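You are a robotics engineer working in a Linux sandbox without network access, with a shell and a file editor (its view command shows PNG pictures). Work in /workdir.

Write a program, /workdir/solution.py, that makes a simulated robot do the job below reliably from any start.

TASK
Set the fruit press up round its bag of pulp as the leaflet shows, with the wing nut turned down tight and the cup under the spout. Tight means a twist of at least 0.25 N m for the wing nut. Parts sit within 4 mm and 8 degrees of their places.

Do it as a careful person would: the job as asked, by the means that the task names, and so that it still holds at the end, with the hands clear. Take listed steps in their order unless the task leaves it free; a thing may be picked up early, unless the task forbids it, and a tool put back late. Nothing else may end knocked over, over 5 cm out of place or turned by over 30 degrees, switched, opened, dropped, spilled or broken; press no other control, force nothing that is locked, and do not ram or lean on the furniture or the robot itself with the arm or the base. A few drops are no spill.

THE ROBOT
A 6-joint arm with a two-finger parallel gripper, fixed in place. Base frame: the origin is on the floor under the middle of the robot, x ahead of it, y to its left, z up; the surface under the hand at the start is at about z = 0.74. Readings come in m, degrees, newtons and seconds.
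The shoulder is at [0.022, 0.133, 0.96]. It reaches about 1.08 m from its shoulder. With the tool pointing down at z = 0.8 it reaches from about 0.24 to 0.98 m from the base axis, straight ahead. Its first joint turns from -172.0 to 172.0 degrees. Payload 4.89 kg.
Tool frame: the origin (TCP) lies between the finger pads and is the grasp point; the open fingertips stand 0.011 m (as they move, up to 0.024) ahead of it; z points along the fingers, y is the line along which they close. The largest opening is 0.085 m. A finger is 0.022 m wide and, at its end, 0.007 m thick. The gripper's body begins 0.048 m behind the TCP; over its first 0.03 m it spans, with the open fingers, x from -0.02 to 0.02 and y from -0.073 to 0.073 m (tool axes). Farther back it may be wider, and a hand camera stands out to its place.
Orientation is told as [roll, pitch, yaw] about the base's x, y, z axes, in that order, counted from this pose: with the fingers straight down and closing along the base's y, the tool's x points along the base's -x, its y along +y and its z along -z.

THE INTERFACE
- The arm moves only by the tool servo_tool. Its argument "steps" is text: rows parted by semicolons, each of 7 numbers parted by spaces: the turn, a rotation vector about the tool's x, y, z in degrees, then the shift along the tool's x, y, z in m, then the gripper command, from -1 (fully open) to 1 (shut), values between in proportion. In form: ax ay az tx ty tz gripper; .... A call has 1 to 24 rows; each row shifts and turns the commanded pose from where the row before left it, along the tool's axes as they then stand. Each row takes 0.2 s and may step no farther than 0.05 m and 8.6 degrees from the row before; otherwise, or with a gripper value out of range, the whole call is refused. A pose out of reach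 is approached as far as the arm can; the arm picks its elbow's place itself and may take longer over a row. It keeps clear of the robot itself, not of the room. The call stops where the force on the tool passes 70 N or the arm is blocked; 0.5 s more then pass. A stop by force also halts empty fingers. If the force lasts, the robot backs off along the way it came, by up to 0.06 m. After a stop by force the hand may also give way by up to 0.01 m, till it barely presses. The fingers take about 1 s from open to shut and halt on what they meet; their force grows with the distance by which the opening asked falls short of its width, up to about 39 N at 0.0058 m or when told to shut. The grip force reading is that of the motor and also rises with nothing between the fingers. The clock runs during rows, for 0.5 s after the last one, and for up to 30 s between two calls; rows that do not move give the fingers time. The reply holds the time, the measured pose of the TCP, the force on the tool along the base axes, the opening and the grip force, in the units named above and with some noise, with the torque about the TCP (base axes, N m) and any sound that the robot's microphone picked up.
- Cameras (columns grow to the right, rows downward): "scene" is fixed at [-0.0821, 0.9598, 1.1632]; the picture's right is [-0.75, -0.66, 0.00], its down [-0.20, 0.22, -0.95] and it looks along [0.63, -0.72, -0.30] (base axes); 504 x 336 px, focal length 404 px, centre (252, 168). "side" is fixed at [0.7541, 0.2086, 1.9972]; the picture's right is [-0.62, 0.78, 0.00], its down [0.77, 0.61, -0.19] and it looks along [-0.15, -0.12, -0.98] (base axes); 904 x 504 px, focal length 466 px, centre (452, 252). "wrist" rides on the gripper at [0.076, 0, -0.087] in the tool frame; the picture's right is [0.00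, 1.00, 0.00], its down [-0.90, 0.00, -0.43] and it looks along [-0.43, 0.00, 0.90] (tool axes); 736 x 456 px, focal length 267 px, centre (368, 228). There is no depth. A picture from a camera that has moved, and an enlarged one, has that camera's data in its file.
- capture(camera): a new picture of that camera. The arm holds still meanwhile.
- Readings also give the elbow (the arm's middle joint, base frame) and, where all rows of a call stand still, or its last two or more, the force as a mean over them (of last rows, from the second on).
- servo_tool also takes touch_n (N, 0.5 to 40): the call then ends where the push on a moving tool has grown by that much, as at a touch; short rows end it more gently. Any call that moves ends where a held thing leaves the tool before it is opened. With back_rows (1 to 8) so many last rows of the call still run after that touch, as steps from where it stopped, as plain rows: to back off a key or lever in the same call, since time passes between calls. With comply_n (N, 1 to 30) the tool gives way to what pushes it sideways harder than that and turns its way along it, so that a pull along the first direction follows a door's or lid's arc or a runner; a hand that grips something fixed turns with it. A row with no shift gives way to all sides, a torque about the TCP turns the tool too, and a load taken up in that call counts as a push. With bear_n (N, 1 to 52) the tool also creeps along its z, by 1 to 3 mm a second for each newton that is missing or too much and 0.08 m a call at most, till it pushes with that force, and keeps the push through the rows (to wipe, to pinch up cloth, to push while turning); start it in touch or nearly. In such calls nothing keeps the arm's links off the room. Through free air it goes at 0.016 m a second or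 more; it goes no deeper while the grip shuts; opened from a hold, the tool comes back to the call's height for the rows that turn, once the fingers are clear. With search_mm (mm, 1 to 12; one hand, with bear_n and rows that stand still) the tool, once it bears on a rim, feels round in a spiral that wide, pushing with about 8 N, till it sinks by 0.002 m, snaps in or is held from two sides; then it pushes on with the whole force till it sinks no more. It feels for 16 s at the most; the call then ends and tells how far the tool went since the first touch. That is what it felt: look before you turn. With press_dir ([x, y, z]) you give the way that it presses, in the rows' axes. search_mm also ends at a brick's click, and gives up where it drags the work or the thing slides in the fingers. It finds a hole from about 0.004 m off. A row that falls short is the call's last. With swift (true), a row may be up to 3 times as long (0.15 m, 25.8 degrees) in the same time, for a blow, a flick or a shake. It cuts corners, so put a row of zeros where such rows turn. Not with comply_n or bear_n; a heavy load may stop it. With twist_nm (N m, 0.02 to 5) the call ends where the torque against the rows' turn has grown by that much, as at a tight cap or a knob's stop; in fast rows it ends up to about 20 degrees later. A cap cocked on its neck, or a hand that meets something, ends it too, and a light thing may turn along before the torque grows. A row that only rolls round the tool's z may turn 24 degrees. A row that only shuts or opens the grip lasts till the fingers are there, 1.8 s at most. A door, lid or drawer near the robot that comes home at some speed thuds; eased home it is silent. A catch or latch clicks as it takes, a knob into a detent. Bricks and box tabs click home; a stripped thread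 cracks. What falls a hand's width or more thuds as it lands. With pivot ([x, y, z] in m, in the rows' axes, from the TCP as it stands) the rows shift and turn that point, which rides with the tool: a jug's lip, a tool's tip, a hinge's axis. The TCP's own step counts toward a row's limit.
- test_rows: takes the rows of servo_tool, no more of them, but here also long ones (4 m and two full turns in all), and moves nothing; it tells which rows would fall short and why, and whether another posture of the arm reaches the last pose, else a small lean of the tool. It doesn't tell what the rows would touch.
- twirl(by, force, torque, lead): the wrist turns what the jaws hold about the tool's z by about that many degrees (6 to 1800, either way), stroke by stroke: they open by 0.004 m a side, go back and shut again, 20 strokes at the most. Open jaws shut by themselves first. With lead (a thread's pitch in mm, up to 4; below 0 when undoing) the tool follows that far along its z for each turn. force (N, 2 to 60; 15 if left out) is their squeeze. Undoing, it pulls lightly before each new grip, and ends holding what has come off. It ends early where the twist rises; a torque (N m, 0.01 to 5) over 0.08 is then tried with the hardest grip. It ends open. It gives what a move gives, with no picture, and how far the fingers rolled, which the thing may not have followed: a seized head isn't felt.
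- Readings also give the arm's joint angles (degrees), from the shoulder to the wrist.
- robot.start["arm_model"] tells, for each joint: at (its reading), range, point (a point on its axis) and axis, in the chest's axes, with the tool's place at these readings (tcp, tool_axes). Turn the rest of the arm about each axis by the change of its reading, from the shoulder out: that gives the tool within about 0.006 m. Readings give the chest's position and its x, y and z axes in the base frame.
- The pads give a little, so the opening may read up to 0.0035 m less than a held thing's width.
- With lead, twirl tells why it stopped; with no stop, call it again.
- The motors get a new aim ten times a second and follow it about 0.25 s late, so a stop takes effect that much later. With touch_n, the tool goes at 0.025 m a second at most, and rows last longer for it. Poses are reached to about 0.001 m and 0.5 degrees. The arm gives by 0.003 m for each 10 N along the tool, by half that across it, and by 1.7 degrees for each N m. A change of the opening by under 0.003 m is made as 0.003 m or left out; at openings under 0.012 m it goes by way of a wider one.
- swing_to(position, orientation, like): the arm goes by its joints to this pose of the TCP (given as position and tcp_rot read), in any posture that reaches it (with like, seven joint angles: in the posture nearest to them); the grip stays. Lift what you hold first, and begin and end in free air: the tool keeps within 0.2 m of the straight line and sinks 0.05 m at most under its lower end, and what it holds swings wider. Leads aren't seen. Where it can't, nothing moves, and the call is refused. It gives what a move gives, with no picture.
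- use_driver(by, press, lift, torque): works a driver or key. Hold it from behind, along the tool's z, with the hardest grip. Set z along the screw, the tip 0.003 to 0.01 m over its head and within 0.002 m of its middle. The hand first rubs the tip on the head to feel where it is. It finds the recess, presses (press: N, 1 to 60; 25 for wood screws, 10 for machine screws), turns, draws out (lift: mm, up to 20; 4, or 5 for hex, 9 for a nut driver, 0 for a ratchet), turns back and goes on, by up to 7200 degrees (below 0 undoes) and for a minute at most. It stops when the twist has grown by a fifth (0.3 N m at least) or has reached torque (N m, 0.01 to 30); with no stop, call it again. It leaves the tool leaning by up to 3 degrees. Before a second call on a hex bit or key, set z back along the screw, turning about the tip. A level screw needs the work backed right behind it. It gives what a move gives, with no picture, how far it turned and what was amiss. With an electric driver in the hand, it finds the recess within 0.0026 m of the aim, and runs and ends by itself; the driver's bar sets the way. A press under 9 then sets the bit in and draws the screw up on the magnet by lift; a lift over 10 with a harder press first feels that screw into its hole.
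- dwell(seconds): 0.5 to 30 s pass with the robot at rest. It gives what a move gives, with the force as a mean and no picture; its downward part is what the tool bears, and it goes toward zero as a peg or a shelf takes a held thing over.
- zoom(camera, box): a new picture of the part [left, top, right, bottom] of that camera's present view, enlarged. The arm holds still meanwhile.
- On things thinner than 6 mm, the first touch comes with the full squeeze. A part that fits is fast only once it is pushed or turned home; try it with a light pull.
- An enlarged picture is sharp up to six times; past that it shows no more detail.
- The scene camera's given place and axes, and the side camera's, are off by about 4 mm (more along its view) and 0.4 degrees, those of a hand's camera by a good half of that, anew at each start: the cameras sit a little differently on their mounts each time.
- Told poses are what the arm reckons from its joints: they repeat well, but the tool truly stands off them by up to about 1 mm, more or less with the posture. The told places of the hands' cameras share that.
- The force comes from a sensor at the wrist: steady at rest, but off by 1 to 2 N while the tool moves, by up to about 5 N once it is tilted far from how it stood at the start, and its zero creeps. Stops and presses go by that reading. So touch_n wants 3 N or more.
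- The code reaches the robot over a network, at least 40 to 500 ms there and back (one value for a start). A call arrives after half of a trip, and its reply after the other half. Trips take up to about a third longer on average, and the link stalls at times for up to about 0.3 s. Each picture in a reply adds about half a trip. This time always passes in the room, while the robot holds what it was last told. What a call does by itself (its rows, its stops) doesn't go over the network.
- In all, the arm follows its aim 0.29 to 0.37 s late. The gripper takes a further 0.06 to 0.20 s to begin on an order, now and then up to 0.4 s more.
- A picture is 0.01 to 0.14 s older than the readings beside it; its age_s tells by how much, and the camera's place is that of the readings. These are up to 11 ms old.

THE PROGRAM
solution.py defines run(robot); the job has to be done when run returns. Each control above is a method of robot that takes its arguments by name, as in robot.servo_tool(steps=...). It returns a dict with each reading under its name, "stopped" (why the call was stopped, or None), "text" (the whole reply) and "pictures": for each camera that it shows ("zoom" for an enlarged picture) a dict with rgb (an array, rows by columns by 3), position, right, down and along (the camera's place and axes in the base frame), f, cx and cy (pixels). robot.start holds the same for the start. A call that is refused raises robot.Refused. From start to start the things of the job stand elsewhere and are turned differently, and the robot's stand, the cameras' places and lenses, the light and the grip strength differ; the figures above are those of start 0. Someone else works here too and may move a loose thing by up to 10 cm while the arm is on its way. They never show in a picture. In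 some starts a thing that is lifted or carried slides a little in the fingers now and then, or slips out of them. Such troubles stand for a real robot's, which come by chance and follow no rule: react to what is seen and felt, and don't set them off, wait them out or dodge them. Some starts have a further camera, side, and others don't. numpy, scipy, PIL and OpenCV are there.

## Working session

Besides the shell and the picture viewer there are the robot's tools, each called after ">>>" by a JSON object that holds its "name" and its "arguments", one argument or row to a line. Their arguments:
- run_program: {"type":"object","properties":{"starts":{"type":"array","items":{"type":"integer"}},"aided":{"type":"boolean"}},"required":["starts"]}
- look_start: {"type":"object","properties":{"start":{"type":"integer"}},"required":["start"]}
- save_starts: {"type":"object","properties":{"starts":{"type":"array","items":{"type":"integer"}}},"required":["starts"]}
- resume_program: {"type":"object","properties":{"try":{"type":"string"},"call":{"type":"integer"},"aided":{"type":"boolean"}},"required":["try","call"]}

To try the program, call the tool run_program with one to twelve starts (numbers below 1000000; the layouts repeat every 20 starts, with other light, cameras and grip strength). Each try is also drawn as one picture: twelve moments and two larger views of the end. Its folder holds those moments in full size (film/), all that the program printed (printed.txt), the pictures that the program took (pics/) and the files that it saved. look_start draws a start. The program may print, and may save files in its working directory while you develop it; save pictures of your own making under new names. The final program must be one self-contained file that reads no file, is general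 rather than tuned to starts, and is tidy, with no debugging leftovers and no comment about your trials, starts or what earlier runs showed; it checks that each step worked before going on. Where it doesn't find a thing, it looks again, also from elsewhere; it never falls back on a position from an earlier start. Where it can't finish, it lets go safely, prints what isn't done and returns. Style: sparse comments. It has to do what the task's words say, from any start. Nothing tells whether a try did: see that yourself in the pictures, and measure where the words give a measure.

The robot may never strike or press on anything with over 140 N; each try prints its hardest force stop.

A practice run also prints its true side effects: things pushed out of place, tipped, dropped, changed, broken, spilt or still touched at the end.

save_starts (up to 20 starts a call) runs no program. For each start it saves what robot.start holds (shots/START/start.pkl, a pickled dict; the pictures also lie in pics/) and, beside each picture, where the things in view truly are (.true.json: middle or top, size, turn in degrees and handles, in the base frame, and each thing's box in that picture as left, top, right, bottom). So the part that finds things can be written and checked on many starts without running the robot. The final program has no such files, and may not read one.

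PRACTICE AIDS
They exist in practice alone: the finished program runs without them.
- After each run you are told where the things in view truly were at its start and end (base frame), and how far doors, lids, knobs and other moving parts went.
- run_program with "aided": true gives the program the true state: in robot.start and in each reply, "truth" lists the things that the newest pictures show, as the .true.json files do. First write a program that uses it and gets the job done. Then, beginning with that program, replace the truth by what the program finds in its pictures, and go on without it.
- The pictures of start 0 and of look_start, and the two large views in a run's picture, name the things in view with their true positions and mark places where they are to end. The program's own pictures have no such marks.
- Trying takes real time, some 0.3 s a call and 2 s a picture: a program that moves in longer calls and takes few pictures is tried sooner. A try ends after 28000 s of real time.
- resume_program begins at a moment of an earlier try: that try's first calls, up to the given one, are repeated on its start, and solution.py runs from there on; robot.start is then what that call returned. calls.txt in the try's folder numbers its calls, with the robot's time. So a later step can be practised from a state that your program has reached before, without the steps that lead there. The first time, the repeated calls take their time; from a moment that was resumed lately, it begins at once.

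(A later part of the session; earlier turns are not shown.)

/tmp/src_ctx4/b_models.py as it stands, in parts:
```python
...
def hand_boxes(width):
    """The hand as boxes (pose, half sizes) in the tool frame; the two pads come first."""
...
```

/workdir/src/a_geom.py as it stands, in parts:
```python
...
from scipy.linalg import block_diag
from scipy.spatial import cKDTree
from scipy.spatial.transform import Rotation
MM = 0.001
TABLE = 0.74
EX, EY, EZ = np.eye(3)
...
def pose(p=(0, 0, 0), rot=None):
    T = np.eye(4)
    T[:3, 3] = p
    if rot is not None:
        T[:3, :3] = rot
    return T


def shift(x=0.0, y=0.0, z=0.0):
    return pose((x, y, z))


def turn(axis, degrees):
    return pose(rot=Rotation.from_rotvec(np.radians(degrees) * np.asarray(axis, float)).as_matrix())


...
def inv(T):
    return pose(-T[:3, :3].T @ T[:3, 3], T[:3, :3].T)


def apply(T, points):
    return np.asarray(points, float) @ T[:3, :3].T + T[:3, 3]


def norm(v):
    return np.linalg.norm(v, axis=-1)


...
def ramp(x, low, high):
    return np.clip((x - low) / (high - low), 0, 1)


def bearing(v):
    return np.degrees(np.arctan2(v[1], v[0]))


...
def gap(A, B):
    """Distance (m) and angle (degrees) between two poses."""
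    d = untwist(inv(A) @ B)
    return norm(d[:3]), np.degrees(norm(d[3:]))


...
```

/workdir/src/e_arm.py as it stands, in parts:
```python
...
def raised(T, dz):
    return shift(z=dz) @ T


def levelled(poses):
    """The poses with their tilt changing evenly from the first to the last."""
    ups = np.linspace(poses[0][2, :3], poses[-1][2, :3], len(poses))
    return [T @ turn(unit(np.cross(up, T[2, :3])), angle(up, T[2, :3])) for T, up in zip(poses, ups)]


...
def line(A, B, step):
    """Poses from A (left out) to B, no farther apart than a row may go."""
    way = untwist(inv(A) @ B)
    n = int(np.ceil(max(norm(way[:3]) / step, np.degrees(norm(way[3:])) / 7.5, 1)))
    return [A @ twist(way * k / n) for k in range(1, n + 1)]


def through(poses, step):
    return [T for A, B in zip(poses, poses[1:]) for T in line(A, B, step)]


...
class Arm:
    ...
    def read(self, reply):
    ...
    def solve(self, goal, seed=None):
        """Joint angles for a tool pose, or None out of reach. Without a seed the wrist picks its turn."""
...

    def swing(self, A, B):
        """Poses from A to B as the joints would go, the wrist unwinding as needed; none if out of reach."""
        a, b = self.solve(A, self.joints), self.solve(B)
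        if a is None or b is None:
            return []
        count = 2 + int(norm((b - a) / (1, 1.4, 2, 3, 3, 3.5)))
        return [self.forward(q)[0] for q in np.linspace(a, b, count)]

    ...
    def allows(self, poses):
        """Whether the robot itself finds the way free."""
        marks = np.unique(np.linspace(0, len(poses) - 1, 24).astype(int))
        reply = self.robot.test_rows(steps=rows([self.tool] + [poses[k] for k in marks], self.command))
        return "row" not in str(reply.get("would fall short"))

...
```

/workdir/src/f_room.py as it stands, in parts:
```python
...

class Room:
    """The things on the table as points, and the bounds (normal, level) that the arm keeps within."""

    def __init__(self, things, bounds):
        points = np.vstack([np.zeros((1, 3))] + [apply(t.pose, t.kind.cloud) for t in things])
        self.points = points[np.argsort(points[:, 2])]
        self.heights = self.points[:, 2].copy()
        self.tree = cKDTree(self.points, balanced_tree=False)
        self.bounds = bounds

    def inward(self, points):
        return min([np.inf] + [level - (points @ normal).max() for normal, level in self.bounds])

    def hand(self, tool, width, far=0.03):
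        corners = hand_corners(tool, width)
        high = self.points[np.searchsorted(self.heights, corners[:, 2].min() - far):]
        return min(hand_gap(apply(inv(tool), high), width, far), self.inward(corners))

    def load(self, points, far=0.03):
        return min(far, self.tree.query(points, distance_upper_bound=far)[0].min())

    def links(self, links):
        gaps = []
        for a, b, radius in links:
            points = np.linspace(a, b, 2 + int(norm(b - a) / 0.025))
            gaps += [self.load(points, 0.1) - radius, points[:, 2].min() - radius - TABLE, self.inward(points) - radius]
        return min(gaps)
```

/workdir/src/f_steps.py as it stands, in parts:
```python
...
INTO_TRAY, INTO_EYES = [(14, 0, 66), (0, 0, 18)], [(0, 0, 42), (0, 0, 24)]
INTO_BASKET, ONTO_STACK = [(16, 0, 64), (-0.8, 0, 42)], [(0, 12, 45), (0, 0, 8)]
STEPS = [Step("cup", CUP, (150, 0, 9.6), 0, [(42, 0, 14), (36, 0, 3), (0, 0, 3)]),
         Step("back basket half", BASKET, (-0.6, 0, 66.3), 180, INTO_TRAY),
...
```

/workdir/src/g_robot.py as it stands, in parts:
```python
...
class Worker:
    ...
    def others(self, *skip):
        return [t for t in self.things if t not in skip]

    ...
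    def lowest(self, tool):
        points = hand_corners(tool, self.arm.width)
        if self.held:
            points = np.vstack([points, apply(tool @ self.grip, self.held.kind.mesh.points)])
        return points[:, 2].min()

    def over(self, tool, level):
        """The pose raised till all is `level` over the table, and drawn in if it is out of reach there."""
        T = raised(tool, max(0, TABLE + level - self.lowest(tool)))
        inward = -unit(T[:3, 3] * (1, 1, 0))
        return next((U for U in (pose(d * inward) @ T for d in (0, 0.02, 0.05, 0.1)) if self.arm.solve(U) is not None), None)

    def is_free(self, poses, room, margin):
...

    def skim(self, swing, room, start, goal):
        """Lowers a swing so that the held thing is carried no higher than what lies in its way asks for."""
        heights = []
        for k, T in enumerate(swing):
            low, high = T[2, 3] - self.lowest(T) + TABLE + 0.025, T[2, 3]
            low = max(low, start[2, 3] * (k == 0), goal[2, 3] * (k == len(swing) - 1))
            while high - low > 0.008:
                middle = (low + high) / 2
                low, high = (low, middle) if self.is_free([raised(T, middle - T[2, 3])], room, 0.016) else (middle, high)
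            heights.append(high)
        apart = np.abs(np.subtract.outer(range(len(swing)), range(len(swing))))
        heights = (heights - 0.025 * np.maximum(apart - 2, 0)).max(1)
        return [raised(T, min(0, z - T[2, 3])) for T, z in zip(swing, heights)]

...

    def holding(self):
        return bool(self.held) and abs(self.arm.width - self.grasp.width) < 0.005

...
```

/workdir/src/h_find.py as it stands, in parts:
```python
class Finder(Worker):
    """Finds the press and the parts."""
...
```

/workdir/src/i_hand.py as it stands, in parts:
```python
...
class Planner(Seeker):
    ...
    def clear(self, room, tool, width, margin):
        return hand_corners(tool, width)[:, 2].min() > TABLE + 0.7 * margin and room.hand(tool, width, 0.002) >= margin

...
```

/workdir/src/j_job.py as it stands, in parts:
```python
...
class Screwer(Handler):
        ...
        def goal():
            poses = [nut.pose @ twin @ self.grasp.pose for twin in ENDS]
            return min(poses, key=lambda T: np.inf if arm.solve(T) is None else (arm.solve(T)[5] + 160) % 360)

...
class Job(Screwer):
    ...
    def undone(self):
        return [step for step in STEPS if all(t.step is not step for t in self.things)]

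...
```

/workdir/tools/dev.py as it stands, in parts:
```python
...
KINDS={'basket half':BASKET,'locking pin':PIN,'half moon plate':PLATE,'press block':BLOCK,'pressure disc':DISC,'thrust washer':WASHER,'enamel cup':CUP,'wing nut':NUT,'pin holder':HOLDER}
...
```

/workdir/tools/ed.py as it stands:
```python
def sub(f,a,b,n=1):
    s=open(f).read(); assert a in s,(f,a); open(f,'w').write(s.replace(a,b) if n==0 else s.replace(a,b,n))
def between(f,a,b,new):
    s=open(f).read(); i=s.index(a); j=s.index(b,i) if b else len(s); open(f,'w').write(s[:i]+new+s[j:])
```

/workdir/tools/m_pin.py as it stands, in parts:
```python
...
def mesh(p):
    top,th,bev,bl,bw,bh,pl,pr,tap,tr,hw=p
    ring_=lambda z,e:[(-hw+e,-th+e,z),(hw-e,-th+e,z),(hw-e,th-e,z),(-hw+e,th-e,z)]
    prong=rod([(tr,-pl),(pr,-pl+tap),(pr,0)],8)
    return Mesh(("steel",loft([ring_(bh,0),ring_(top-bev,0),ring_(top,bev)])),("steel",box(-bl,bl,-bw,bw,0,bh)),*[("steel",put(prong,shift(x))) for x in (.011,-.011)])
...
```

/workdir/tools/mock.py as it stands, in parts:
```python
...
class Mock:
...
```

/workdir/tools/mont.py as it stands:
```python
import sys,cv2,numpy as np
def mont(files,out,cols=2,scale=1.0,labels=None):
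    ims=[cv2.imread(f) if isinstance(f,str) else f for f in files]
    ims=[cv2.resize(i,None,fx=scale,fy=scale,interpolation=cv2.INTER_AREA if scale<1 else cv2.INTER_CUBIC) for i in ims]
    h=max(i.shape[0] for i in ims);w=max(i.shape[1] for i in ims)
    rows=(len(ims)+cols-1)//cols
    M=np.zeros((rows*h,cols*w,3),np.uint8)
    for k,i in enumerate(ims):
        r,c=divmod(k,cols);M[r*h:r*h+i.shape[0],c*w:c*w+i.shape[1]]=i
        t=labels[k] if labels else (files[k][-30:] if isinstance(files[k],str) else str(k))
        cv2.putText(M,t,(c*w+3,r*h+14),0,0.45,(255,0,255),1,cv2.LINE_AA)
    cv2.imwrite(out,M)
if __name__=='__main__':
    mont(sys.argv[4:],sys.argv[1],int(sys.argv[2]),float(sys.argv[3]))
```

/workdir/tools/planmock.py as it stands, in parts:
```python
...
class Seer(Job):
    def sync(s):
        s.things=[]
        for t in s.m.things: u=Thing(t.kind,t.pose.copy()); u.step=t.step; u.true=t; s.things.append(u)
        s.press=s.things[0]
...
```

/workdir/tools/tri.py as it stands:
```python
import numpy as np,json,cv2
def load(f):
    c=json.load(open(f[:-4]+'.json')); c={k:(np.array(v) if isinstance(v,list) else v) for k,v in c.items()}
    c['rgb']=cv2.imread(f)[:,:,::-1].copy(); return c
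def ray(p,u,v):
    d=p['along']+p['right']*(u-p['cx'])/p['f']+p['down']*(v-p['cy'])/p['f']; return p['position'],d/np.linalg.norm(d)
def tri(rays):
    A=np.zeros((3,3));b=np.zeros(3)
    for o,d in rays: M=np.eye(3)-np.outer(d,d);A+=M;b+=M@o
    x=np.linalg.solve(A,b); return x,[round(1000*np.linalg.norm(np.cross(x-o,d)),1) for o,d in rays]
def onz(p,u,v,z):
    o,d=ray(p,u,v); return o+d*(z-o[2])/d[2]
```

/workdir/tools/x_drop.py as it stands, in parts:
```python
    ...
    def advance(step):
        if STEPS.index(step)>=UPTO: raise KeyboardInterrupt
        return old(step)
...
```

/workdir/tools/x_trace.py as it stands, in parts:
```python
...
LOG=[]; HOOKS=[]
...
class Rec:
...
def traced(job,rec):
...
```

```bash
cd /workdir; for r in 015_start6 015_start8 015_start10 015_start16; do echo "## $r"; grep -n -e '==' -e '!' -e thud -e 'left the' runs/$r/log.txt | sed -E 's/\.0\b//g; s/, /,/g; s/ +/ /g' | cut -c1-150 | awk '/==/{h=$0;next}{if(h)print h;h="";print}' | head -14; done; cat tools/slides.py; cat tools/mock.py | head -80
```

```text
## 015_start6
14:== 52 back basket half
18: 62 t138 {} STOP row 5: the held thing left the tool; the commande z 240.7 F [0.9,-1.6,-0.2] M [0.19,0.14,-0.08] w 0
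19: ! 62 move Trouble the arm stopped in row 5: the held thing left the tool; the commanded pose is now the measured one
33:== 94 front basket half
34: ! 94 choose Trouble no basket half is found that can be gripped
## 015_start8
35:== 89 left pin
39: 99 t252 {} STOP row 21: the held thing left the tool; the command z 330 F [-0.1,0,0.6] M [-0.01,-0.04,0.03] w 0 heard=thud
40: ! 99 move Trouble the arm stopped in row 21: the held thing left the tool; the commanded pose is now the measured one
52:== 123 right pin
53: ! 123 choose Trouble no locking pin is found that can be gripped
## 015_start10
14:== 51 back basket half
17: ! 55 pick Trouble the basket half has moved
19:== 60 back basket half
22: ! 63 pick Trouble the basket half has moved
45:== 107 left pin
81: ! 161 seat Trouble the left pin doesn't go home
112: ! 208 seat Trouble the spare place doesn't go home
143: ! 253 seat Trouble the spare place doesn't go home
158:== 286 left pin
161: ! 289 pick Trouble the locking pin has moved
163:== 294 left pin
166: ! 297 pick Trouble the locking pin has moved
168:== 302 left pin
171: ! 305 pick Trouble the locking pin has moved
## 015_start16
54:== 127 back plate
58: 137 t318 {} STOP row 5: the held thing left the tool; the commande z 220.7 F [0.1,-0.3,0] M [0.02,0.01,-0.04] w 0
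59: ! 137 move Trouble the arm stopped in row 5: the held thing left the tool; the commanded pose is now the measured one
61:== 142 back plate
64: ! 146 pick Trouble the half moon plate has moved
108:== 231 back upper block
112: 241 t565 {} STOP row 13: the held thing left the tool; the command z 292.2 F [0.9,0.3,0.2] M [-0.05,0.13,0] w 0 heard=thud
113: ! 241 move Trouble the arm stopped in row 13: the held thing left the tool; the commanded pose is now the measured one
# slides.py runs... : true in-hand changes, true moves of resting things, stops and sounds
exec(open('/workdir/tools/dev.py').read())
def tool(r): return pose(r['position'],Rotation.from_euler('xyz',r['tcp_rot'],degrees=True).as_matrix())@DOWN
for run in sys.argv[1:]:
    d=pickle.load(open(f'/workdir/runs/{run}/rec.pkl','rb')); truth=d['start'].get('truth'); held=None; out=[]; T=None; seen={}
    for n,(name,k,r) in enumerate(d['calls'],1):
        if name=='servo_tool':
            T=tool(r); now=r['clock']; cmd=float(k['steps'].split()[-1])
            if cmd>.99 and held is None and r['width']>.003:
                x=min(truth,key=lambda x:norm(x['centre']-apply(T,(0,0,.02)))); held=(x['name'],apply(inv(T),x['centre']),T[2,:3].copy(),n,r['clock'],x['tilt']); last=np.zeros(3); lt=0
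            if cmd<.99: held=None
            if r['stopped'] and 'changed' not in r['stopped'] and 'torque' not in r['stopped']: out.append(f"{n} t{r['clock']:.0f} STOP {r['stopped'][:60]} held {held and held[0]} since {held and round(r['clock']-held[4],1)} z{r['position'][2]-.74:.3f} w{r['width']}")
        snd=[l for l in r['text'].split('\n') if 'sound' in l or 'hear' in l or 'thud' in l]
        if snd: out.append(f'{n} {snd}')
        if name in('zoom','capture') and r.get('truth'):
            truth=r['truth']
            if held:
                c=[x for x in truth if x['name']==held[0]]
                if not c: continue
                x=min(c,key=lambda x:norm(x['centre']-apply(T,held[1]))); e=(apply(inv(T),x['centre'])-held[1])*1000; dt=x['tilt']-angle(T[2,:3],held[2])
                if norm(e-last)>2.6 or abs(dt-lt)>3.5 and held[5]==0: out.append(f"{n} {held[0]} (gripped at {held[3]}, {now-held[4]:.0f}s ago) slid {np.round(e).tolist()} tilt {x['tilt']} ({dt:+.0f})"); last=e; lt=dt
    print(run); print('\n'.join('  '+o for o in out[:7]))
# kinematic stand-in for the robot with a flat renderer: catches plain mistakes and tests planning offline
COL=dict(red=(150,35,35),brown=(125,87,62),slat=(160,115,76),pale=(190,149,98),brass=(170,135,45),pulp=(195,175,125),black=(45,45,45),blue=(110,115,150),white=(190,190,190),steel=(215,215,220),paper=(190,190,188),print=(110,70,50))
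class Mock:
    class Refused(Exception): pass
    def __init__(s,k):
        lay=pickle.load(open('/workdir/tools/layouts.pkl','rb'))[k%20]; st=pickle.load(open(f'/workdir/shots/{k}/start.pkl','rb'))
        by={x.name:x for x in KINDS.values()}; s.P=lay['press']
        s.things=[Thing(PRESS,s.P),Thing(LEAFLET,s.P@spot(-.23,.36,0,-10))]+[Thing(by[n],T) for n,T in lay['parts']]
        s.start=st; s.arm=Arm(s); s.tool=s.arm.forward(s.arm.joints)[0]; s.q=s.arm.joints; s.w=.0853; s.held=None; s.t=0; s.calls=0; s.pics=0; s.hook=None; s.worst=(1,'')
        s.lens=pose((0.076,0,-0.087),(turn(EY,-25.5)@turn(EZ,90))[:3,:3]); s.nut=0
        s.start={**st,**s.reply(None),'pictures':{'wrist':s.shot()}}
    def reply(s,stop):
        j=np.zeros(7); j[s.arm.used]=s.q
        return {'position':s.tool[:3,3].copy(),'tcp_rot':Rotation.from_matrix((s.tool@DOWN)[:3,:3]).as_euler('xyz',degrees=True),'width':s.w,'force':[0,0,0],'moment':[0,0,max(0,getattr(s,'crank',0)-60)*.02],'joint angles':j,'stopped':stop,'clock':s.t,'grip_force':0,'text':''}
    def shot(s,box=(0,0,736,456)):
        s.pics+=1; C=s.tool@s.lens; z=min(736/(box[2]-box[0]),456/(box[3]-box[1])); W,H=int((box[2]-box[0])*z),int((box[3]-box[1])*z); f=266.6*z; c=(np.array([368,228])-box[:2])*z
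        im=np.full((H,W,3),150,np.float32); zb=np.zeros((H,W),np.float32)
        for m,T in [t.body for t in s.things]+[(hand_mesh(s.w),s.tool)]:
            Q=apply(inv(C)@T,m.points)[m.faces]; ok=(np.linalg.det(Q)<-1e-13)&(Q[:,:,2].min(1)>.005); Q=Q[ok]
            px=f*Q[:,:,:2]/Q[:,:,2:]+c-.5; lo=np.clip(np.ceil(px.min(1)),0,[W,H]).astype(int); hi=np.clip(np.floor(px.max(1))+1,0,[W,H]).astype(int)
            sh=0.72+0.28*(m.normals[ok]@T[:3,:3].T)@unit(np.array([.3,.4,1])); M=np.linalg.inv(Q); mat=m.material[ok]
            for i in np.flatnonzero((hi>lo).all(1)):
                x=((np.arange(lo[i,0],hi[i,0])+.5-c[0])/f)[None,:,None]; y=((np.arange(lo[i,1],hi[i,1])+.5-c[1])/f)[:,None,None]
                b=x*M[i,0]+y*M[i,1]+M[i,2]; d=b.sum(2); sl=np.s_[lo[i,1]:hi[i,1],lo[i,0]:hi[i,0]]; k=(b.min(2)>=0)&(d>zb[sl])
                zb[sl][k]=d[k]; im[sl][k]=np.array(COL[mat[i]])*sh[i]
        return dict(rgb=im.astype(np.uint8),position=C[:3,3],right=C[:3,0],down=C[:3,1],along=C[:3,2],f=f,cx=c[0],cy=c[1])
    def capture(s,camera): return {'pictures':{'wrist':s.shot()},'stopped':None}
    def zoom(s,camera,box): return {'pictures':{'zoom':s.shot(np.array(box))},'stopped':None}
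    def test_rows(s,steps): return {'would fall short':'none','stopped':None}
    def floor(s,t,T):
        z=apply(T,t.kind.mesh.points)[:,2].min()-.74
        for st in globals().get('STEPS',[]):
            G=s.P@st.target
            if st.kind is t.kind and norm((apply(T,t.kind.mesh.middle)-apply(G,t.kind.mesh.middle))[:2])<.005:
                return apply(T,t.kind.mesh.middle)[2]-apply(G,t.kind.mesh.middle)[2]-(max(0,.0134-s.nut/360*.004) if t.kind is NUT else 0)
        return z
    def servo_tool(s,steps,touch_n=None,twist_nm=None,**kw):
        s.calls+=1; R=np.array([[float(x) for x in r.split()] for r in steps.split(';')]); s.t+=.5
        if len(R)>24 or norm(R[:,3:6]).max()>.05 or any(norm(r[:3])>(24 if norm(r[:2])<1e-3 else 8.6) for r in R): raise s.Refused(str(R))
        for r in R:
            s.t+=.2; T=s.tool@twist(np.r_[r[3:6],np.radians(r[:3])]); q=s.arm.solve(T,s.q)
            if q is None: return s.reply('falls short')
            stop=None
            if s.held:
                if s.held.kind is NUT and s.floor(s.held,T@s.grip)<.014 and T[2,3]>.9:
                    s.nut+=r[2]
                    if s.nut>3.4*360 and r[2]>0 and twist_nm: s.tool,s.q=T,q; s.held.pose=T@s.grip; return s.reply('twist')
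                under=-s.floor(s.held,T@s.grip)
                if under>0 and T[2,3]<s.tool[2,3]: T=raised(T,under); stop='touch' if touch_n else None
                s.held.pose=T@s.grip
            s.tool,s.q=T,q; want=(1-r[6])/2*.0853
            if s.held and want>s.w+.001:
                t=s.held; s.held=None
                if apply(t.pose,t.kind.mesh.points)[:,2].min()<.744:
                    rest=t.kind.nearest_rest(t.pose); tip=min([99]+[angle((t.pose@w)[2,:3],u[2,:3]) for u in t.kind.tips for w in t.kind.twins])
                    s.lay(t,t.kind.rests[0][0] if tip<3 else t.kind.rests[rest[1]][0],t.pose if tip<3 else rest[2])
            if not s.held:
                if want<s.w-.001:
                    for t in s.things[2:]:
                        p=apply(inv(T)@t.pose,t.kind.cloud); p=p[(abs(p[:,0])<.011)&(abs(p[:,1])<s.w/2)&(abs(p[:,2]-lead(want)+.019)<.019)]
                        if len(p)>2 and np.ptp(p[:,1])>want:
                            if t.kind is BLOCK:
                                t.pose=min((t.pose@block_roll(a) for a in range(-25,26)),key=lambda U:-abs((inv(T)@U)[1,1:3]).max()); p=apply(inv(T)@t.pose,t.kind.cloud); p=p[abs(p[:,0])<.011]
                            want=np.ptp(p[:,1]); s.held=t; s.grip=shift(y=-(p[:,1].max()+p[:,1].min())/2)@inv(T)@t.pose; t.pose=T@s.grip; break
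                s.w=want
            for t in s.things:
                if t is not s.held and norm(t.middle-T[:3,3])<.45:
                    g=hand_gap(apply(inv(T)@t.pose,t.kind.cloud),s.w,.002)
                    if g<s.worst[0]: s.worst=(round(g,4),t.kind.name,s.calls)
            if twist_nm and not s.held: s.crank=getattr(s,'crank',0)+r[2]
            if s.hook: stop=s.hook(s) or stop
            if stop: return s.reply(stop)
        return s.reply(None)
    def lay(s,t,rest,T):
        up=T[2,:3]; m=pose(t.kind.mesh.middle); L=T@m@turn(unit(np.cross(rest[2,:3],up)),angle(up,rest[2,:3]))@inv(m)
        t.pose=raised(L,.74-apply(L,t.kind.mesh.points)[:,2].min())
    def dwell(s,seconds): return s.reply(None)
```

```bash
cd /workdir; export OMP_NUM_THREADS=1; cat > tools/moved.py <<'E'
# moved.py runs... : resting things whose true place changed while on the table and untouched
exec(open('/workdir/tools/dev.py').read())
for run in sys.argv[1:]:
    try: d=pickle.load(open(f'/workdir/runs/{run}/rec.pkl','rb'))
    except Exception: continue
    known=[]; out=[]
    if not d['start'].get('truth'): continue
    log=open(f'/workdir/runs/{run}/log.txt').read().split('\n'); st=[(int(l.split()[1]),' '.join(l.split()[2:])) for l in log if l.startswith('==')]
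    first=st[0][0] if st else 50
    for n,(name,k,r) in enumerate([('zoom',0,d['start'])]+d['calls']):
        if name in('zoom','capture') and r.get('truth'):
            for x in r['truth']:
                c=np.array(x['centre'])
                if x['name'] not in KINDS or x['foot_top_z'][0]>.7415: continue
                same=[q for q in known if q[0]==x['name']]; dmin=min([norm(q[1]-c) for q in same],default=1)
                if dmin>.004:
                    if len(same)>=Finder.COUNTS[KINDS[x['name']]] or n>first: out.append(f"{n}:{x['name']} {dmin*1000:.0f}mm during[{([s for m,s in st if m<=n] or ['survey'])[-1]}]")
                    known.append((x['name'],c))
    if out: print(run,'; '.join(out[:5]))
E
python3 tools/moved.py $(ls runs | grep -e ^01[3456] -e ^00[89])
```

```text
013_start12 268:locking pin 1000mm during[left pin]
013_start13 182:locking pin 1000mm during[right pin]
013_start2 184:locking pin 1000mm during[left pin]
013_start3 73:basket half 54mm during[front basket half]
014_start1 72:enamel cup 155mm during[cup]; 107:enamel cup 82mm during[cup]
014_start12 77:basket half 77mm during[front basket half]
015_start10 55:basket half 97mm during[back basket half]; 266:locking pin 1000mm during[left pin]
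015_start14 56:basket half 67mm during[back basket half]
015_start16 142:half moon plate 63mm during[back plate]; 146:half moon plate 31mm during[back plate]; 246:press block 57mm during[back upper block]
015_start17 76:basket half 64mm during[front basket half]
015_start19 34:enamel cup 66mm during[cup]
015_start6 67:basket half 120mm during[back basket half]; 67:wing nut 7mm during[back basket half]
015_start8 104:locking pin 1000mm during[left pin]
016_start12 52:enamel cup 931mm during[cup]
016_start2 50:enamel cup 839mm during[cup]; 53:enamel cup 127mm during[cup]
016_start3 48:enamel cup 1364mm during[cup]; 51:enamel cup 987mm during[cup]; 55:enamel cup 153mm during[cup]
016_start4 48:enamel cup 42mm during[cup]; 144:locking pin 1000mm during[left pin]
016_start5 48:enamel cup 120mm during[cup]; 126:basket half 1102mm during[front basket half]
016_start9 136:basket half 117mm during[front basket half]; 160:basket half 87mm during[front basket half]; 206:basket half 9mm during[front basket half]; 287:locking pin 1000mm during[right pin]; 321:locking pin 98mm during[right pin]
```

```bash
cd /workdir; cat tools/ed.py; grep -h -A1 '== [0-9]* cup' runs/015_start*/log.txt | grep plan | cut -c1-90; python3 - <<'E'
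exec(open('/workdir/tools/dev.py').read())
L=pickle.load(open('tools/layouts.pkl','rb')); by={x.name:x for x in KINDS.values()}
P=np.vstack([apply(inv(l['press'])@T,by[n].mesh.points) for l in L for n,T in l['parts']]) if isinstance(L,list) else np.vstack([apply(inv(l['press'])@T,by[n].mesh.points) for l in L.values() for n,T in l['parts']])
print(P.min(0),P.max(0))
for l in (L if isinstance(L,list) else L.values()): print(np.round(l['press'][:2,3],2),round(bearing(l['press'][:3,0])),end='; ')
E
```

```text
def sub(f,a,b,n=1):
    s=open(f).read(); assert a in s,(f,a); open(f,'w').write(s.replace(a,b) if n==0 else s.replace(a,b,n))
def between(f,a,b,new):
    s=open(f).read(); i=s.index(a); j=s.index(b,i) if b else len(s); open(f,'w').write(s[:i]+new+s[j:])
  31 plan w56.2 at[0.0, 0.0, 31.0] bite8.0 lean 0/0 0.1s
  30 plan w56.2 at[0.0, 0.0, 31.0] bite8.0 lean 0/0 0.0s
  33 plan w56.2 at[0.0, 0.0, 31.0] bite8.0 lean 0/0 0.0s
  30 plan w56.2 at[0.0, 0.0, 31.0] bite8.0 lean 15/15 0.1s
  30 plan w56.2 at[0.0, 0.0, 31.0] bite8.0 lean 0/0 0.0s
  33 plan w56.2 at[0.0, 0.0, 31.0] bite8.0 lean 0/0 0.0s
  30 plan w56.2 at[0.0, 0.0, 31.0] bite8.0 lean 0/0 0.1s
  39 plan w56.2 at[0.0, 0.0, 31.0] bite8.0 lean 0/0 0.0s
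  30 plan w56.2 at[0.0, 0.0, 31.0] bite8.0 lean 0/0 0.0s
  32 plan w56.2 at[0.0, 0.0, 31.0] bite8.0 lean 0/0 0.1s
  30 plan w56.2 at[0.0, 0.0, 31.0] bite8.0 lean 0/0 0.1s
[-0.3436 -0.5694 -0.002 ] [0.2482 0.5511 0.0878]
[0.63 0.1 ] -180; [0.62 0.06] 179; [0.73 0.07] 180; [0.78 0.  ] -179; [0.73 0.15] -180; [ 0.37 -0.51] 135; [0.63 0.05] 180; [0.66 0.14] -178; [0.73 0.1 ] 180; [0.48 0.15] 180; [0.68 0.05] -179; [0.73 0.05] -180; [0.78 0.1 ] 180; [ 0.45 -0.44] 135; [0.74 0.11] -180; [ 0.44 -0.59] 135; [ 0.68 -0.14] 179; [0.64 0.05] -180; [0.38 0.59] -135; [0.68 0.05] 180; 
```

```bash
cd /workdir; export OMP_NUM_THREADS=1; python3 - <<'E'
exec(open('tools/ed.py').read())
sub('src/a_geom.py','from scipy.spatial import cKDTree','from scipy.ndimage import gaussian_filter1d\nfrom scipy.sparse import diags\nfrom scipy.sparse.csgraph import dijkstra\nfrom scipy.spatial import cKDTree')
sub('src/e_arm.py','def swing(self, A, B):','def swing(self, A, B, least=2):')
sub('src/e_arm.py','count = 2 + int(norm((b - a) / (1, 1.4, 2, 3, 3, 3.5)))','count = max(least, 2 + int(norm((b - a) / (1, 1.4, 2, 3, 3, 3.5))))')
s=open('src/f_room.py').read().rstrip()
s+='''

    def lane(self, frame, start, end, reach):
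        """Points from start to end along which a load of that reach passes over as little as can be
        and keeps off the table's front edge; `frame` is the press's."""
        cell, shape, into = 0.015, (48, 108), shift(0.42, 0.81) @ inv(frame)

        def cells(points):
            return tuple(np.clip(np.rint(apply(into, points)[:, :2] / cell), 1, np.subtract(shape, 2)).astype(int).T)

        tops = np.zeros(shape, np.float32)
        np.maximum.at(tops, cells(self.points), self.heights - TABLE + 0.02)
        sizes = [2 * int(r / cell) + 1 for r in (0.6 * reach, reach + 0.02, reach + 0.06)]
        risk = 0.008 + np.mean([cv2.dilate(tops, cv2.getStructuringElement(cv2.MORPH_ELLIPSE, (n, n))) for n in sizes], 0)
        forward = np.arange(shape[0])[:, None] * cell - 0.42
        risk = (risk * (1 + 2 * ramp(forward, 0.05, 0.2)) + 0.3 * ramp(forward, 0.18, 0.24)).ravel()
        offsets = [1, shape[1] - 1, shape[1], shape[1] + 1]
        graph = diags([(risk[k:] + risk[:-k]) * length for k, length in zip(offsets, (1, 1.41, 1, 1.41))], offsets)
        first, last = np.ravel_multi_index(cells([start, end]), shape)
        onward, path = dijkstra(graph, directed=False, indices=last, return_predecessors=True)[1], [first]
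        while path[-1] != last:
            path.append(onward[path[-1]])
        points = apply(inv(into), np.c_[np.transpose(np.unravel_index(path, shape)) * cell, np.zeros(len(path))])
        points = gaussian_filter1d(points, 2, axis=0, mode="nearest")
        return np.vstack([start, points[1:-1], end])
'''
open('src/f_room.py','w').write(s+'\n\n')
sub('src/f_room.py',"        tops = np.zeros(shape, np.float32)\n","        tops = np.pad(np.zeros(np.subtract(shape, 2), np.float32), 1, constant_values=1)\n")
between('src/g_robot.py','    def skim(self','    def holding','''    def skim(self, goal, room):
        """A way for the held thing, round what lies about and no higher than need be."""
        mesh, start = self.held.kind.mesh, self.arm.tool
        middle = apply(self.grip, mesh.middle)
        lane = room.lane(self.press.pose, apply(start, middle), apply(goal, middle), mesh.radius)
        turns = self.arm.swing(start, goal, len(lane))
        marks = np.linspace(0, len(lane) - 1, len(turns))
        spots = np.transpose([np.interp(marks, range(len(lane)), column) for column in lane.T])
        way = [pose(p - apply(T, middle)) @ T for p, T in zip(spots, turns and levelled(turns))]
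        heights = []
        for T in way:
            options = T[2, 3] + TABLE - self.lowest(T) + np.arange(0.02, 0.3, 0.008)
            heights.append(next((z for z in options if self.is_free([raised(T, z - T[2, 3])], room, 0.012)), 2))
        if not way or max(heights) == 2:
            return []
        heights[0], heights[-1] = max(heights[0], start[2, 3]), max(heights[-1], goal[2, 3])
        apart = np.abs(np.subtract.outer(range(len(way)), range(len(way))))
        heights = (heights - 0.03 * np.maximum(apart - 1, 0)).max(1)
        return [raised(T, z - T[2, 3]) for T, z in zip(way, heights)]

    def ways(self, goal, room):
        """Ways from over the hand to over the goal, the lowest first."""
        if self.held:
            yield self.skim(goal, room)
        for level in (0.11, 0.15, 0.185, 0.22, 0.26, 0.29):
            a, b = (self.over(T, level) for T in (self.arm.tool, goal))
            swing = [] if a is None or b is None else self.arm.swing(a, b)
            swing = [raised(T, max(0, TABLE + level - self.lowest(T))) for T in swing]
            if swing and self.is_free(swing, room, 0.012):
                yield [a, *swing[1:-1], b]

    def route(self, goal, leeway=0.0):
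        """A way up and across, and a way down to the goal; None if there is none."""
        start, room = self.arm.tool, Room(self.others(self.held), [(way, level + leeway) for way, level in self.bounds])
        for way in filter(None, self.ways(goal, room)):
            ends = ((start, way[0]), (goal, way[-1]))
            if all(self.is_free(line(end, top, 0.015), room, 0.003) for end, top in ends if norm((end - top)[:2, 3]) > MM):
                across = through([start, way[0], *way[:-1:2], way[-1], way[-1]], 0.035)
                down = through([way[-1], goal, goal], 0.02)
                if (not self.held or self.is_free(across[2:], room, 0.004)) and self.arm.allows(across + down):
                    return across, down
        return None

''')
sub('src/f_steps.py','[(42, 0, 14), (36, 0, 3), (0, 0, 3)]','[(28, 0, 12), (26, 0, 3), (0, 0, 3)]')
E
cat > tools/lanes.py <<'E'
# lanes.py layouts : draws the carries planned with true places
exec(open('/workdir/tools/planmock.py').read().split("def trial")[0])
ims=[]
for k in map(int,sys.argv[1:]):
    LOG.clear(); m=Mock(k); rec=Rec(m); job=Seer(rec); job.m=m; traced(job,rec); job.sync(); t0=time.time()
    pts=apply(inv(m.P),np.vstack([apply(t.pose,t.kind.mesh.points) for t in m.things]))
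    for way in (-EX,EY,-EY): n=m.P[:3,:3]@way; job.bounds.append((n,n@m.P[:3,3]+max((pts@way).max()+.1,.4)))
    im=np.full((420,760,3),255,np.uint8); px=lambda p:(np.c_[380+620*apply(inv(m.P),p)[:,1],240+620*apply(inv(m.P),p)[:,0]]).astype(int)
    for t in m.things:
        for q in px(apply(t.pose,t.kind.cloud)): cv2.circle(im,tuple(q),1,(190,190,190),-1)
    old=job.travel; out=[]; sk=job.skim; last=[None]
    def skim(*a): t=time.time(); r=sk(*a); last[0]=(r,time.time()-t); return r
    job.skim=skim
    def travel(goal,route=None):
        if job.held:
            route=job.route(goal) or job.route(goal,.05); path=route[0]+route[1]
            P=np.array([apply(T@job.grip,job.held.kind.mesh.middle) for T in path]); h=np.array([apply(T@job.grip,job.held.kind.mesh.points)[:,2].min()-TABLE for T in path])
            for a,b,z in zip(px(P),px(P)[1:],h): cv2.line(im,tuple(a),tuple(b),(0,160,0) if z<.04 else (255,120,0) if z<.08 else (0,0,255),1,cv2.LINE_AA); cv2.circle(im,tuple(a),2,(0,0,0),-1)
            used=last[0][0] and gap(route[0][-1],last[0][0][-1])[0]<1e-5 and min(gap(U,last[0][0][2])[0] for U in route[0])<1e-5
            out.append(f"{job.held.kind.name[:3]}{'' if used else '*'} {(h<.045).sum()}/{len(h)} {h.max()*1000:.0f}")
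        return old(goal,route)
    job.travel=travel
    try:
        for n in range(20):
            if job.undone(): job.advance(job.undone()[0])
    except Trouble as e: out.append(str(e))
    print(k,len(job.undone()),f'{time.time()-t0:.0f}s',m.worst,'|'.join(out),flush=True); ims.append(im)
ims+=[ims[0]*0]*(len(ims)%2)
cv2.imwrite('/workdir/v/m.png',np.vstack([np.hstack(ims[i:i+2]) for i in range(0,min(4,len(ims)),2)]))
E
python3 tools/lanes.py 0 1 13 8
```

```text
0 0 88s (np.float64(0.0017), 'half moon plate', 94) cup 21/39 100|bas* 0/30 150|bas 7/23 132|loc 32/41 166|loc 24/34 166|hal* 0/38 185|hal 11/42 252|pre 28/40 190|pre 13/27 190|pre 23/36 210|pre 19/38 244|pre 26/41 252|thr 9/26 252|win 21/40 252
1 0 73s (np.float64(0.0017), 'half moon plate', 91) cup 55/61 84|bas 4/22 180|bas 12/31 220|loc 30/39 166|loc 15/24 166|hal 13/26 184|hal 15/42 252|pre 36/47 190|pre 17/31 190|pre 28/41 210|pre 25/47 252|pre 14/32 252|thr 21/36 252|win 14/30 252
13 0 132s (np.float64(0.0017), 'half moon plate', 91) cup* 3/41 116|bas 8/22 132|bas 26/43 132|loc 32/41 166|loc 15/23 166|hal 10/23 183|hal 14/42 252|pre 0/23 252|pre 17/31 190|pre 23/36 210|pre 23/38 210|pre 17/34 252|thr 12/30 252|win 14/31 252
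8 0 82s (np.float64(0.0017), 'half moon plate', 91) cup* 3/36 120|bas 3/23 236|bas 22/38 156|loc 34/43 166|loc 24/35 166|hal 8/21 184|hal 7/29 252|pre* 0/25 261|pre 14/27 190|pre 23/35 210|pre 18/37 244|pre* 0/37 250|thr 14/32 252|win 11/27 252
```

View /workdir/v/m.png

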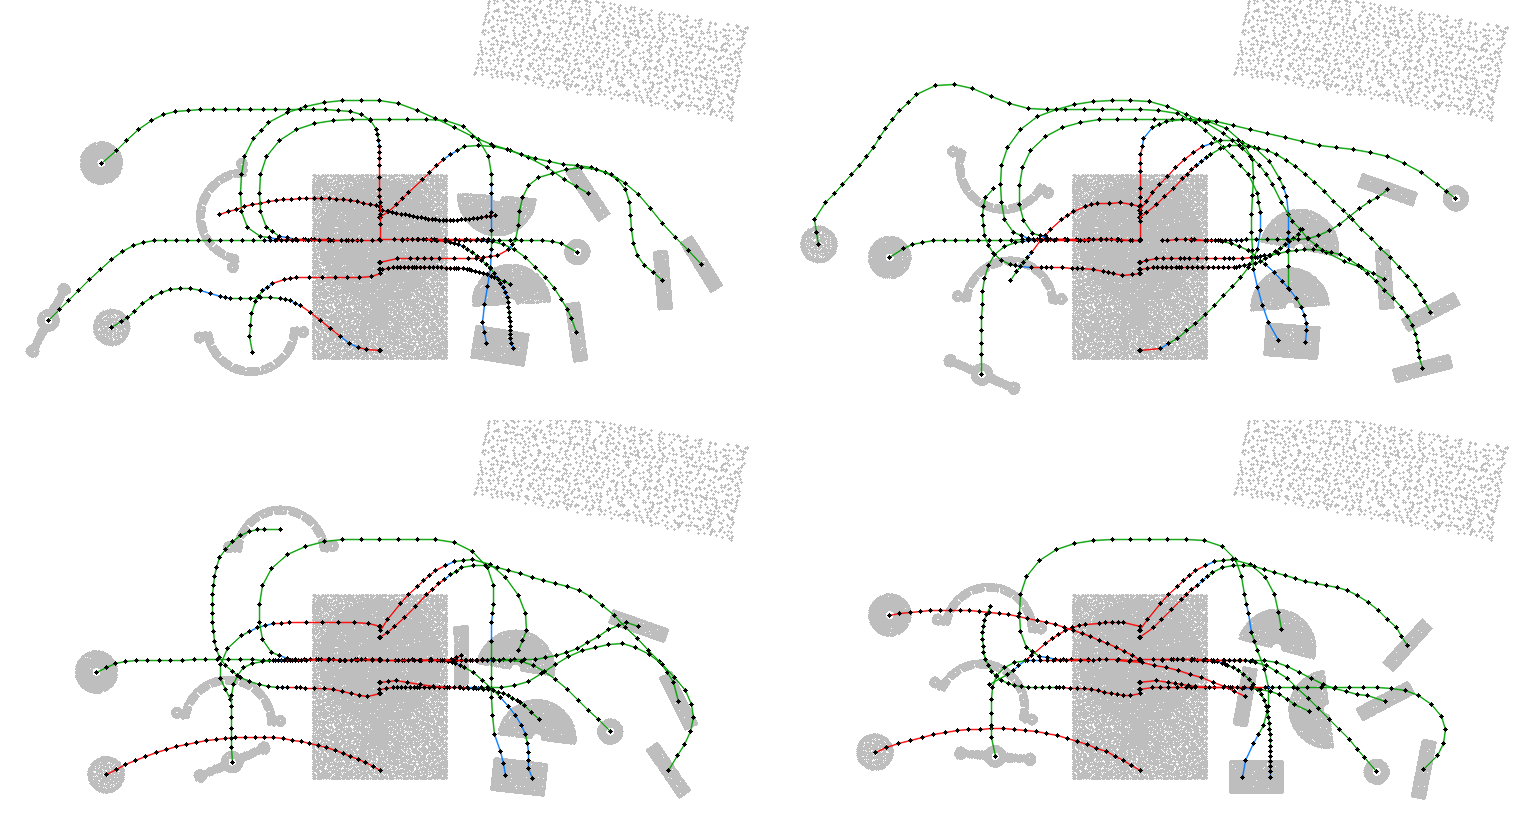

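```bash
cd /workdir; export OMP_NUM_THREADS=1; python3 - <<'E'
exec(open('tools/ed.py').read())
between('src/g_robot.py','        turns = self.arm.swing(start, goal, len(lane))','        heights = []','''        last = min(8, len(lane) // 2)
        turns = self.arm.swing(start, goal, len(lane) - last + 1)
        if not turns:
            return []
        marks = np.r_[np.linspace(0, len(lane) - last - 1, len(turns)), len(lane) - last:len(lane)]
        spots = np.transpose([np.interp(marks, range(len(lane)), column) for column in lane.T])
        way = [pose(p - apply(T, middle)) @ T for p, T in zip(spots, levelled(turns) + [goal] * last)]
''')
sub('src/g_robot.py','if not way or max(heights) == 2:','if max(heights) == 2:')
between('src/f_room.py','        sizes = [2 * int','        forward =','''        berths = [(0.6 * reach, 0), (reach + 0.02, 0), (reach + 0.06, 0), (0.065, 0.07)]
        risk = 0.01 + np.mean([cv2.dilate(tops * (tops > least), blob(r / cell)) for r, least in berths], 0)
''')
sub('src/f_room.py','class Room:','''def blob(radius):
    return cv2.getStructuringElement(cv2.MORPH_ELLIPSE, [2 * int(radius) + 1] * 2)


class Room:''')
sub('src/f_steps.py','[(16, 0, 64), (-0.8, 0, 42)]','[(22, 0, 60), (-0.8, 0, 42)]')
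sub('tools/lanes.py',"""            out.append(f"{job.held""","""            if not used:
                r=last[0][0]; room=Room(job.others(job.held),job.bounds); why='empty' if not r else str([(i,round(1000*min(room.hand(T,job.arm.width),room.load(apply(T@job.grip,job.held.kind.cloud[::3])))),job.arm.solve(T) is None) for i,T in enumerate(through([job.arm.tool,r[0],*r[:-1:2],r[-1],r[-1]],.035)) if not job.is_free([T],room,.004)][:3]); out.append(why)
            out.append(f"{job.held""")
E
(python3 tools/lanes.py 13 8 > /tmp/l1.txt; cp v/m.png v/m1.png) & sleep 20; python3 tools/lanes.py 0 1; wait; cat /tmp/l1.txt
```

```text
0 0 67s (np.float64(0.0017), 'half moon plate', 95) cup 55/61 84|empty|bas* 0/30 150|bas 10/26 132|loc 35/44 166|loc 32/41 166|hal 30/43 180|hal 14/43 244|pre 21/35 190|pre 19/31 190|pre 27/40 210|pre 23/41 244|pre 32/46 252|thr 14/30 252|win 27/42 252
1 0 64s (np.float64(0.0017), 'half moon plate', 93) cup 53/59 84|bas 5/25 220|bas 16/36 244|loc 34/43 166|loc 21/30 166|hal 17/30 180|hal 20/48 244|pre 30/44 190|pre 23/35 190|pre 33/46 210|pre 31/51 244|pre 19/36 252|thr 23/39 252|win 18/34 252
13 0 120s (np.float64(0.0017), 'half moon plate', 93) empty|cup* 3/41 116|bas 10/24 132|bas 32/51 244|loc 34/43 166|loc 20/29 166|hal 13/26 180|hal 19/48 244|pre 2/27 252|pre 24/35 190|pre 28/42 210|pre 29/42 210|pre 22/36 252|thr 18/34 252|win 19/34 252
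8 0 72s (np.float64(0.0017), 'half moon plate', 92) empty|cup* 3/36 120|bas 6/22 132|bas 26/47 244|loc 34/43 166|loc 30/39 166|hal 12/25 180|hal 10/32 244|empty|pre* 0/25 261|pre 20/31 190|pre 27/40 210|pre 23/39 244|pre 24/39 252|thr 20/36 252|win 15/31 252
```

```bash
cd /workdir; export OMP_NUM_THREADS=1; python3 - <<'E'
exec(open('tools/ed.py').read())
sub('src/a_geom.py','from scipy.ndimage import gaussian_filter1d','from scipy.ndimage import gaussian_filter1d, grey_dilation')
between('src/g_robot.py','        mesh, start = self.held.kind.mesh','        heights = []','''        kind, start = self.held.kind, self.arm.tool
        middle = apply(self.grip, kind.mesh.middle)
        shape = np.vstack([apply(self.grip, kind.cloud), hand_cloud(self.arm.width)]) - middle
        lane = room.lane(self.press.pose, apply(start, middle), apply(goal, middle), shape @ goal[:3, :3].T, kind.mesh.radius)
        split = max(len(lane) - 14, len(lane) // 2)
        last = [pose(p - apply(goal, middle)) @ goal for p in lane[split:]]
        turns = self.arm.swing(start, last[0], split + 1)
        if not turns:
            return []
        way = []
        for T, mark in zip(levelled(turns), np.linspace(0, split, len(turns))):
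            p = [np.interp(mark, range(len(lane)), column) for column in lane.T]
            T = turn(EZ, bearing(p) - bearing(apply(T, middle))) @ T
            way.append(pose(p - apply(T, middle)) @ T)
        way += last[1:]
''')
sub('src/g_robot.py','(heights - 0.03 * np.maximum(apart - 1, 0))','(heights - 0.025 * np.maximum(apart - 2, 0))')
sub('src/g_robot.py','*way[:-1:2]','*way[:-1:3 if self.held else 2]')
between('src/f_room.py','def blob','class Room','''def hand_cloud(width):
    cube = np.array(list(product(np.linspace(-1, 1, 7), repeat=3)))
    return np.vstack([apply(T, cube * half) for T, half in hand_boxes(width)])


def blob(radius):
    return cv2.getStructuringElement(cv2.MORPH_ELLIPSE, [2 * int(radius) + 1] * 2)


''')
between('src/f_room.py','    def lane(',None,'''    def lane(self, press, start, end, load, reach):
        """Points from start to end along which a load (points about its middle) can stay low,
        well off other things and off the table's front edge."""
        cell, size, into = 0.01, np.array([72, 162]), shift(0.42, 0.81) @ inv(press)

        def cells(points):
            return tuple(np.clip(np.rint(apply(into, points)[:, :2] / cell), 1, size - 2).astype(int).T)

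        tops, under = np.zeros(size), np.full((61, 61), -1.0)
        np.maximum.at(tops, cells(self.points), self.heights - TABLE)
        np.maximum.at(under, tuple(30 - np.rint(load @ press[:3, :2] / cell).astype(int).T), load[:, 2].min() - load[:, 2])
        risk = 0.01 + grey_dilation(cv2.dilate(tops, blob(1)), structure=under, footprint=under > -1)
        risk += sum(cv2.dilate(np.minimum(2 * tops, 0.03), blob((reach + r) / cell)) for r in (0, 0.025, 0.06)) / 2
        forward = np.arange(size[0])[:, None] * cell - 0.42
        risk = risk * (1 + 2 * ramp(forward, 0.05, 0.2)) + 0.5 * ramp(forward, 0.18, 0.24) + 0.1 * ramp(forward, -0.2, -0.4)
        risk = np.pad(risk[1:-1, 1:-1], 1, constant_values=10).ravel()
        offsets = [1, size[1] - 1, size[1], size[1] + 1]
        graph = diags([(risk[k:] + risk[:-k]) * length for k, length in zip(offsets, (1, 1.41, 1, 1.41))], offsets)
        first, last = np.ravel_multi_index(cells([start, end]), size)
        onward, path = dijkstra(graph, directed=False, indices=last, return_predecessors=True)[1], [first]
        while path[-1] != last:
            path.append(onward[path[-1]])
        points = apply(inv(into), np.c_[np.transpose(np.unravel_index(path, size)) * cell, np.zeros(len(path))])
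        points[:, 2] = end[2]
        return np.vstack([start, gaussian_filter1d(points, 1.5, axis=0, mode="nearest")[1:-1], end])


''')
sub('tools/lanes.py',"cv2.imwrite('/workdir/v/m.png'","cv2.imwrite(f'/workdir/v/m{sys.argv[1]}.png'")
E
(python3 tools/lanes.py 13 8 > /tmp/l1.txt 2>&1) & python3 tools/lanes.py 0 1; wait; cat /tmp/l1.txt; python3 -c "
import cv2,numpy as np; cv2.imwrite('v/m.png',np.vstack([cv2.imread('v/m0.png'),cv2.imread('v/m13.png')]))"
```

```text
0 0 80s (np.float64(0.0017), 'half moon plate', 95) []|cup* 18/29 84|[]|bas* 24/33 132|[]|bas* 8/20 132|[]|loc* 41/51 166|[]|loc* 39/48 166|[]|hal* 41/53 180|[]|hal* 16/46 188|[]|pre* 28/40 190|[]|pre* 12/24 190|[]|pre* 21/33 210|[]|pre* 21/36 210|[]|pre* 22/36 252|[]|thr* 21/35 252|[]|win* 24/40 252
1 0 71s (np.float64(0.0017), 'half moon plate', 91) []|cup* 48/55 84|[]|bas* 3/16 132|[]|bas* 9/23 132|[]|loc* 36/45 166|[]|loc* 11/21 166|[]|hal* 17/29 180|[]|hal* 27/50 180|[]|pre* 35/47 190|[]|pre* 27/39 190|[]|pre* 31/44 210|[]|pre* 31/50 210|[]|pre* 15/31 252|[]|thr* 14/29 252|[]|win* 11/28 252
13 0 128s (np.float64(0.0017), 'half moon plate', 91) empty|cup* 3/31 116|[]|bas* 10/25 132|[]|bas* 35/49 132|[]|loc* 37/46 166|[]|loc* 10/20 166|[]|hal* 14/26 179|[]|hal* 26/48 180|[]|pre* 31/43 190|[]|pre* 27/39 190|[]|pre* 23/36 210|[]|pre* 27/41 210|[]|pre* 15/31 252|[]|thr* 13/28 252|[]|win* 21/40 252
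8 0 73s (np.float64(0.0017), 'half moon plate', 91) empty|cup* 3/28 120|[]|bas* 5/19 132|[]|bas* 32/48 132|[]|loc* 37/46 166|[]|loc* 37/48 166|[]|hal* 13/25 180|[]|hal* 10/31 180|empty|pre* 0/22 261|[]|pre* 13/25 190|[]|pre* 33/46 210|[]|pre* 18/33 210|empty|pre* 0/30 250|[]|thr* 27/42 252|[]|win* 17/34 252
```

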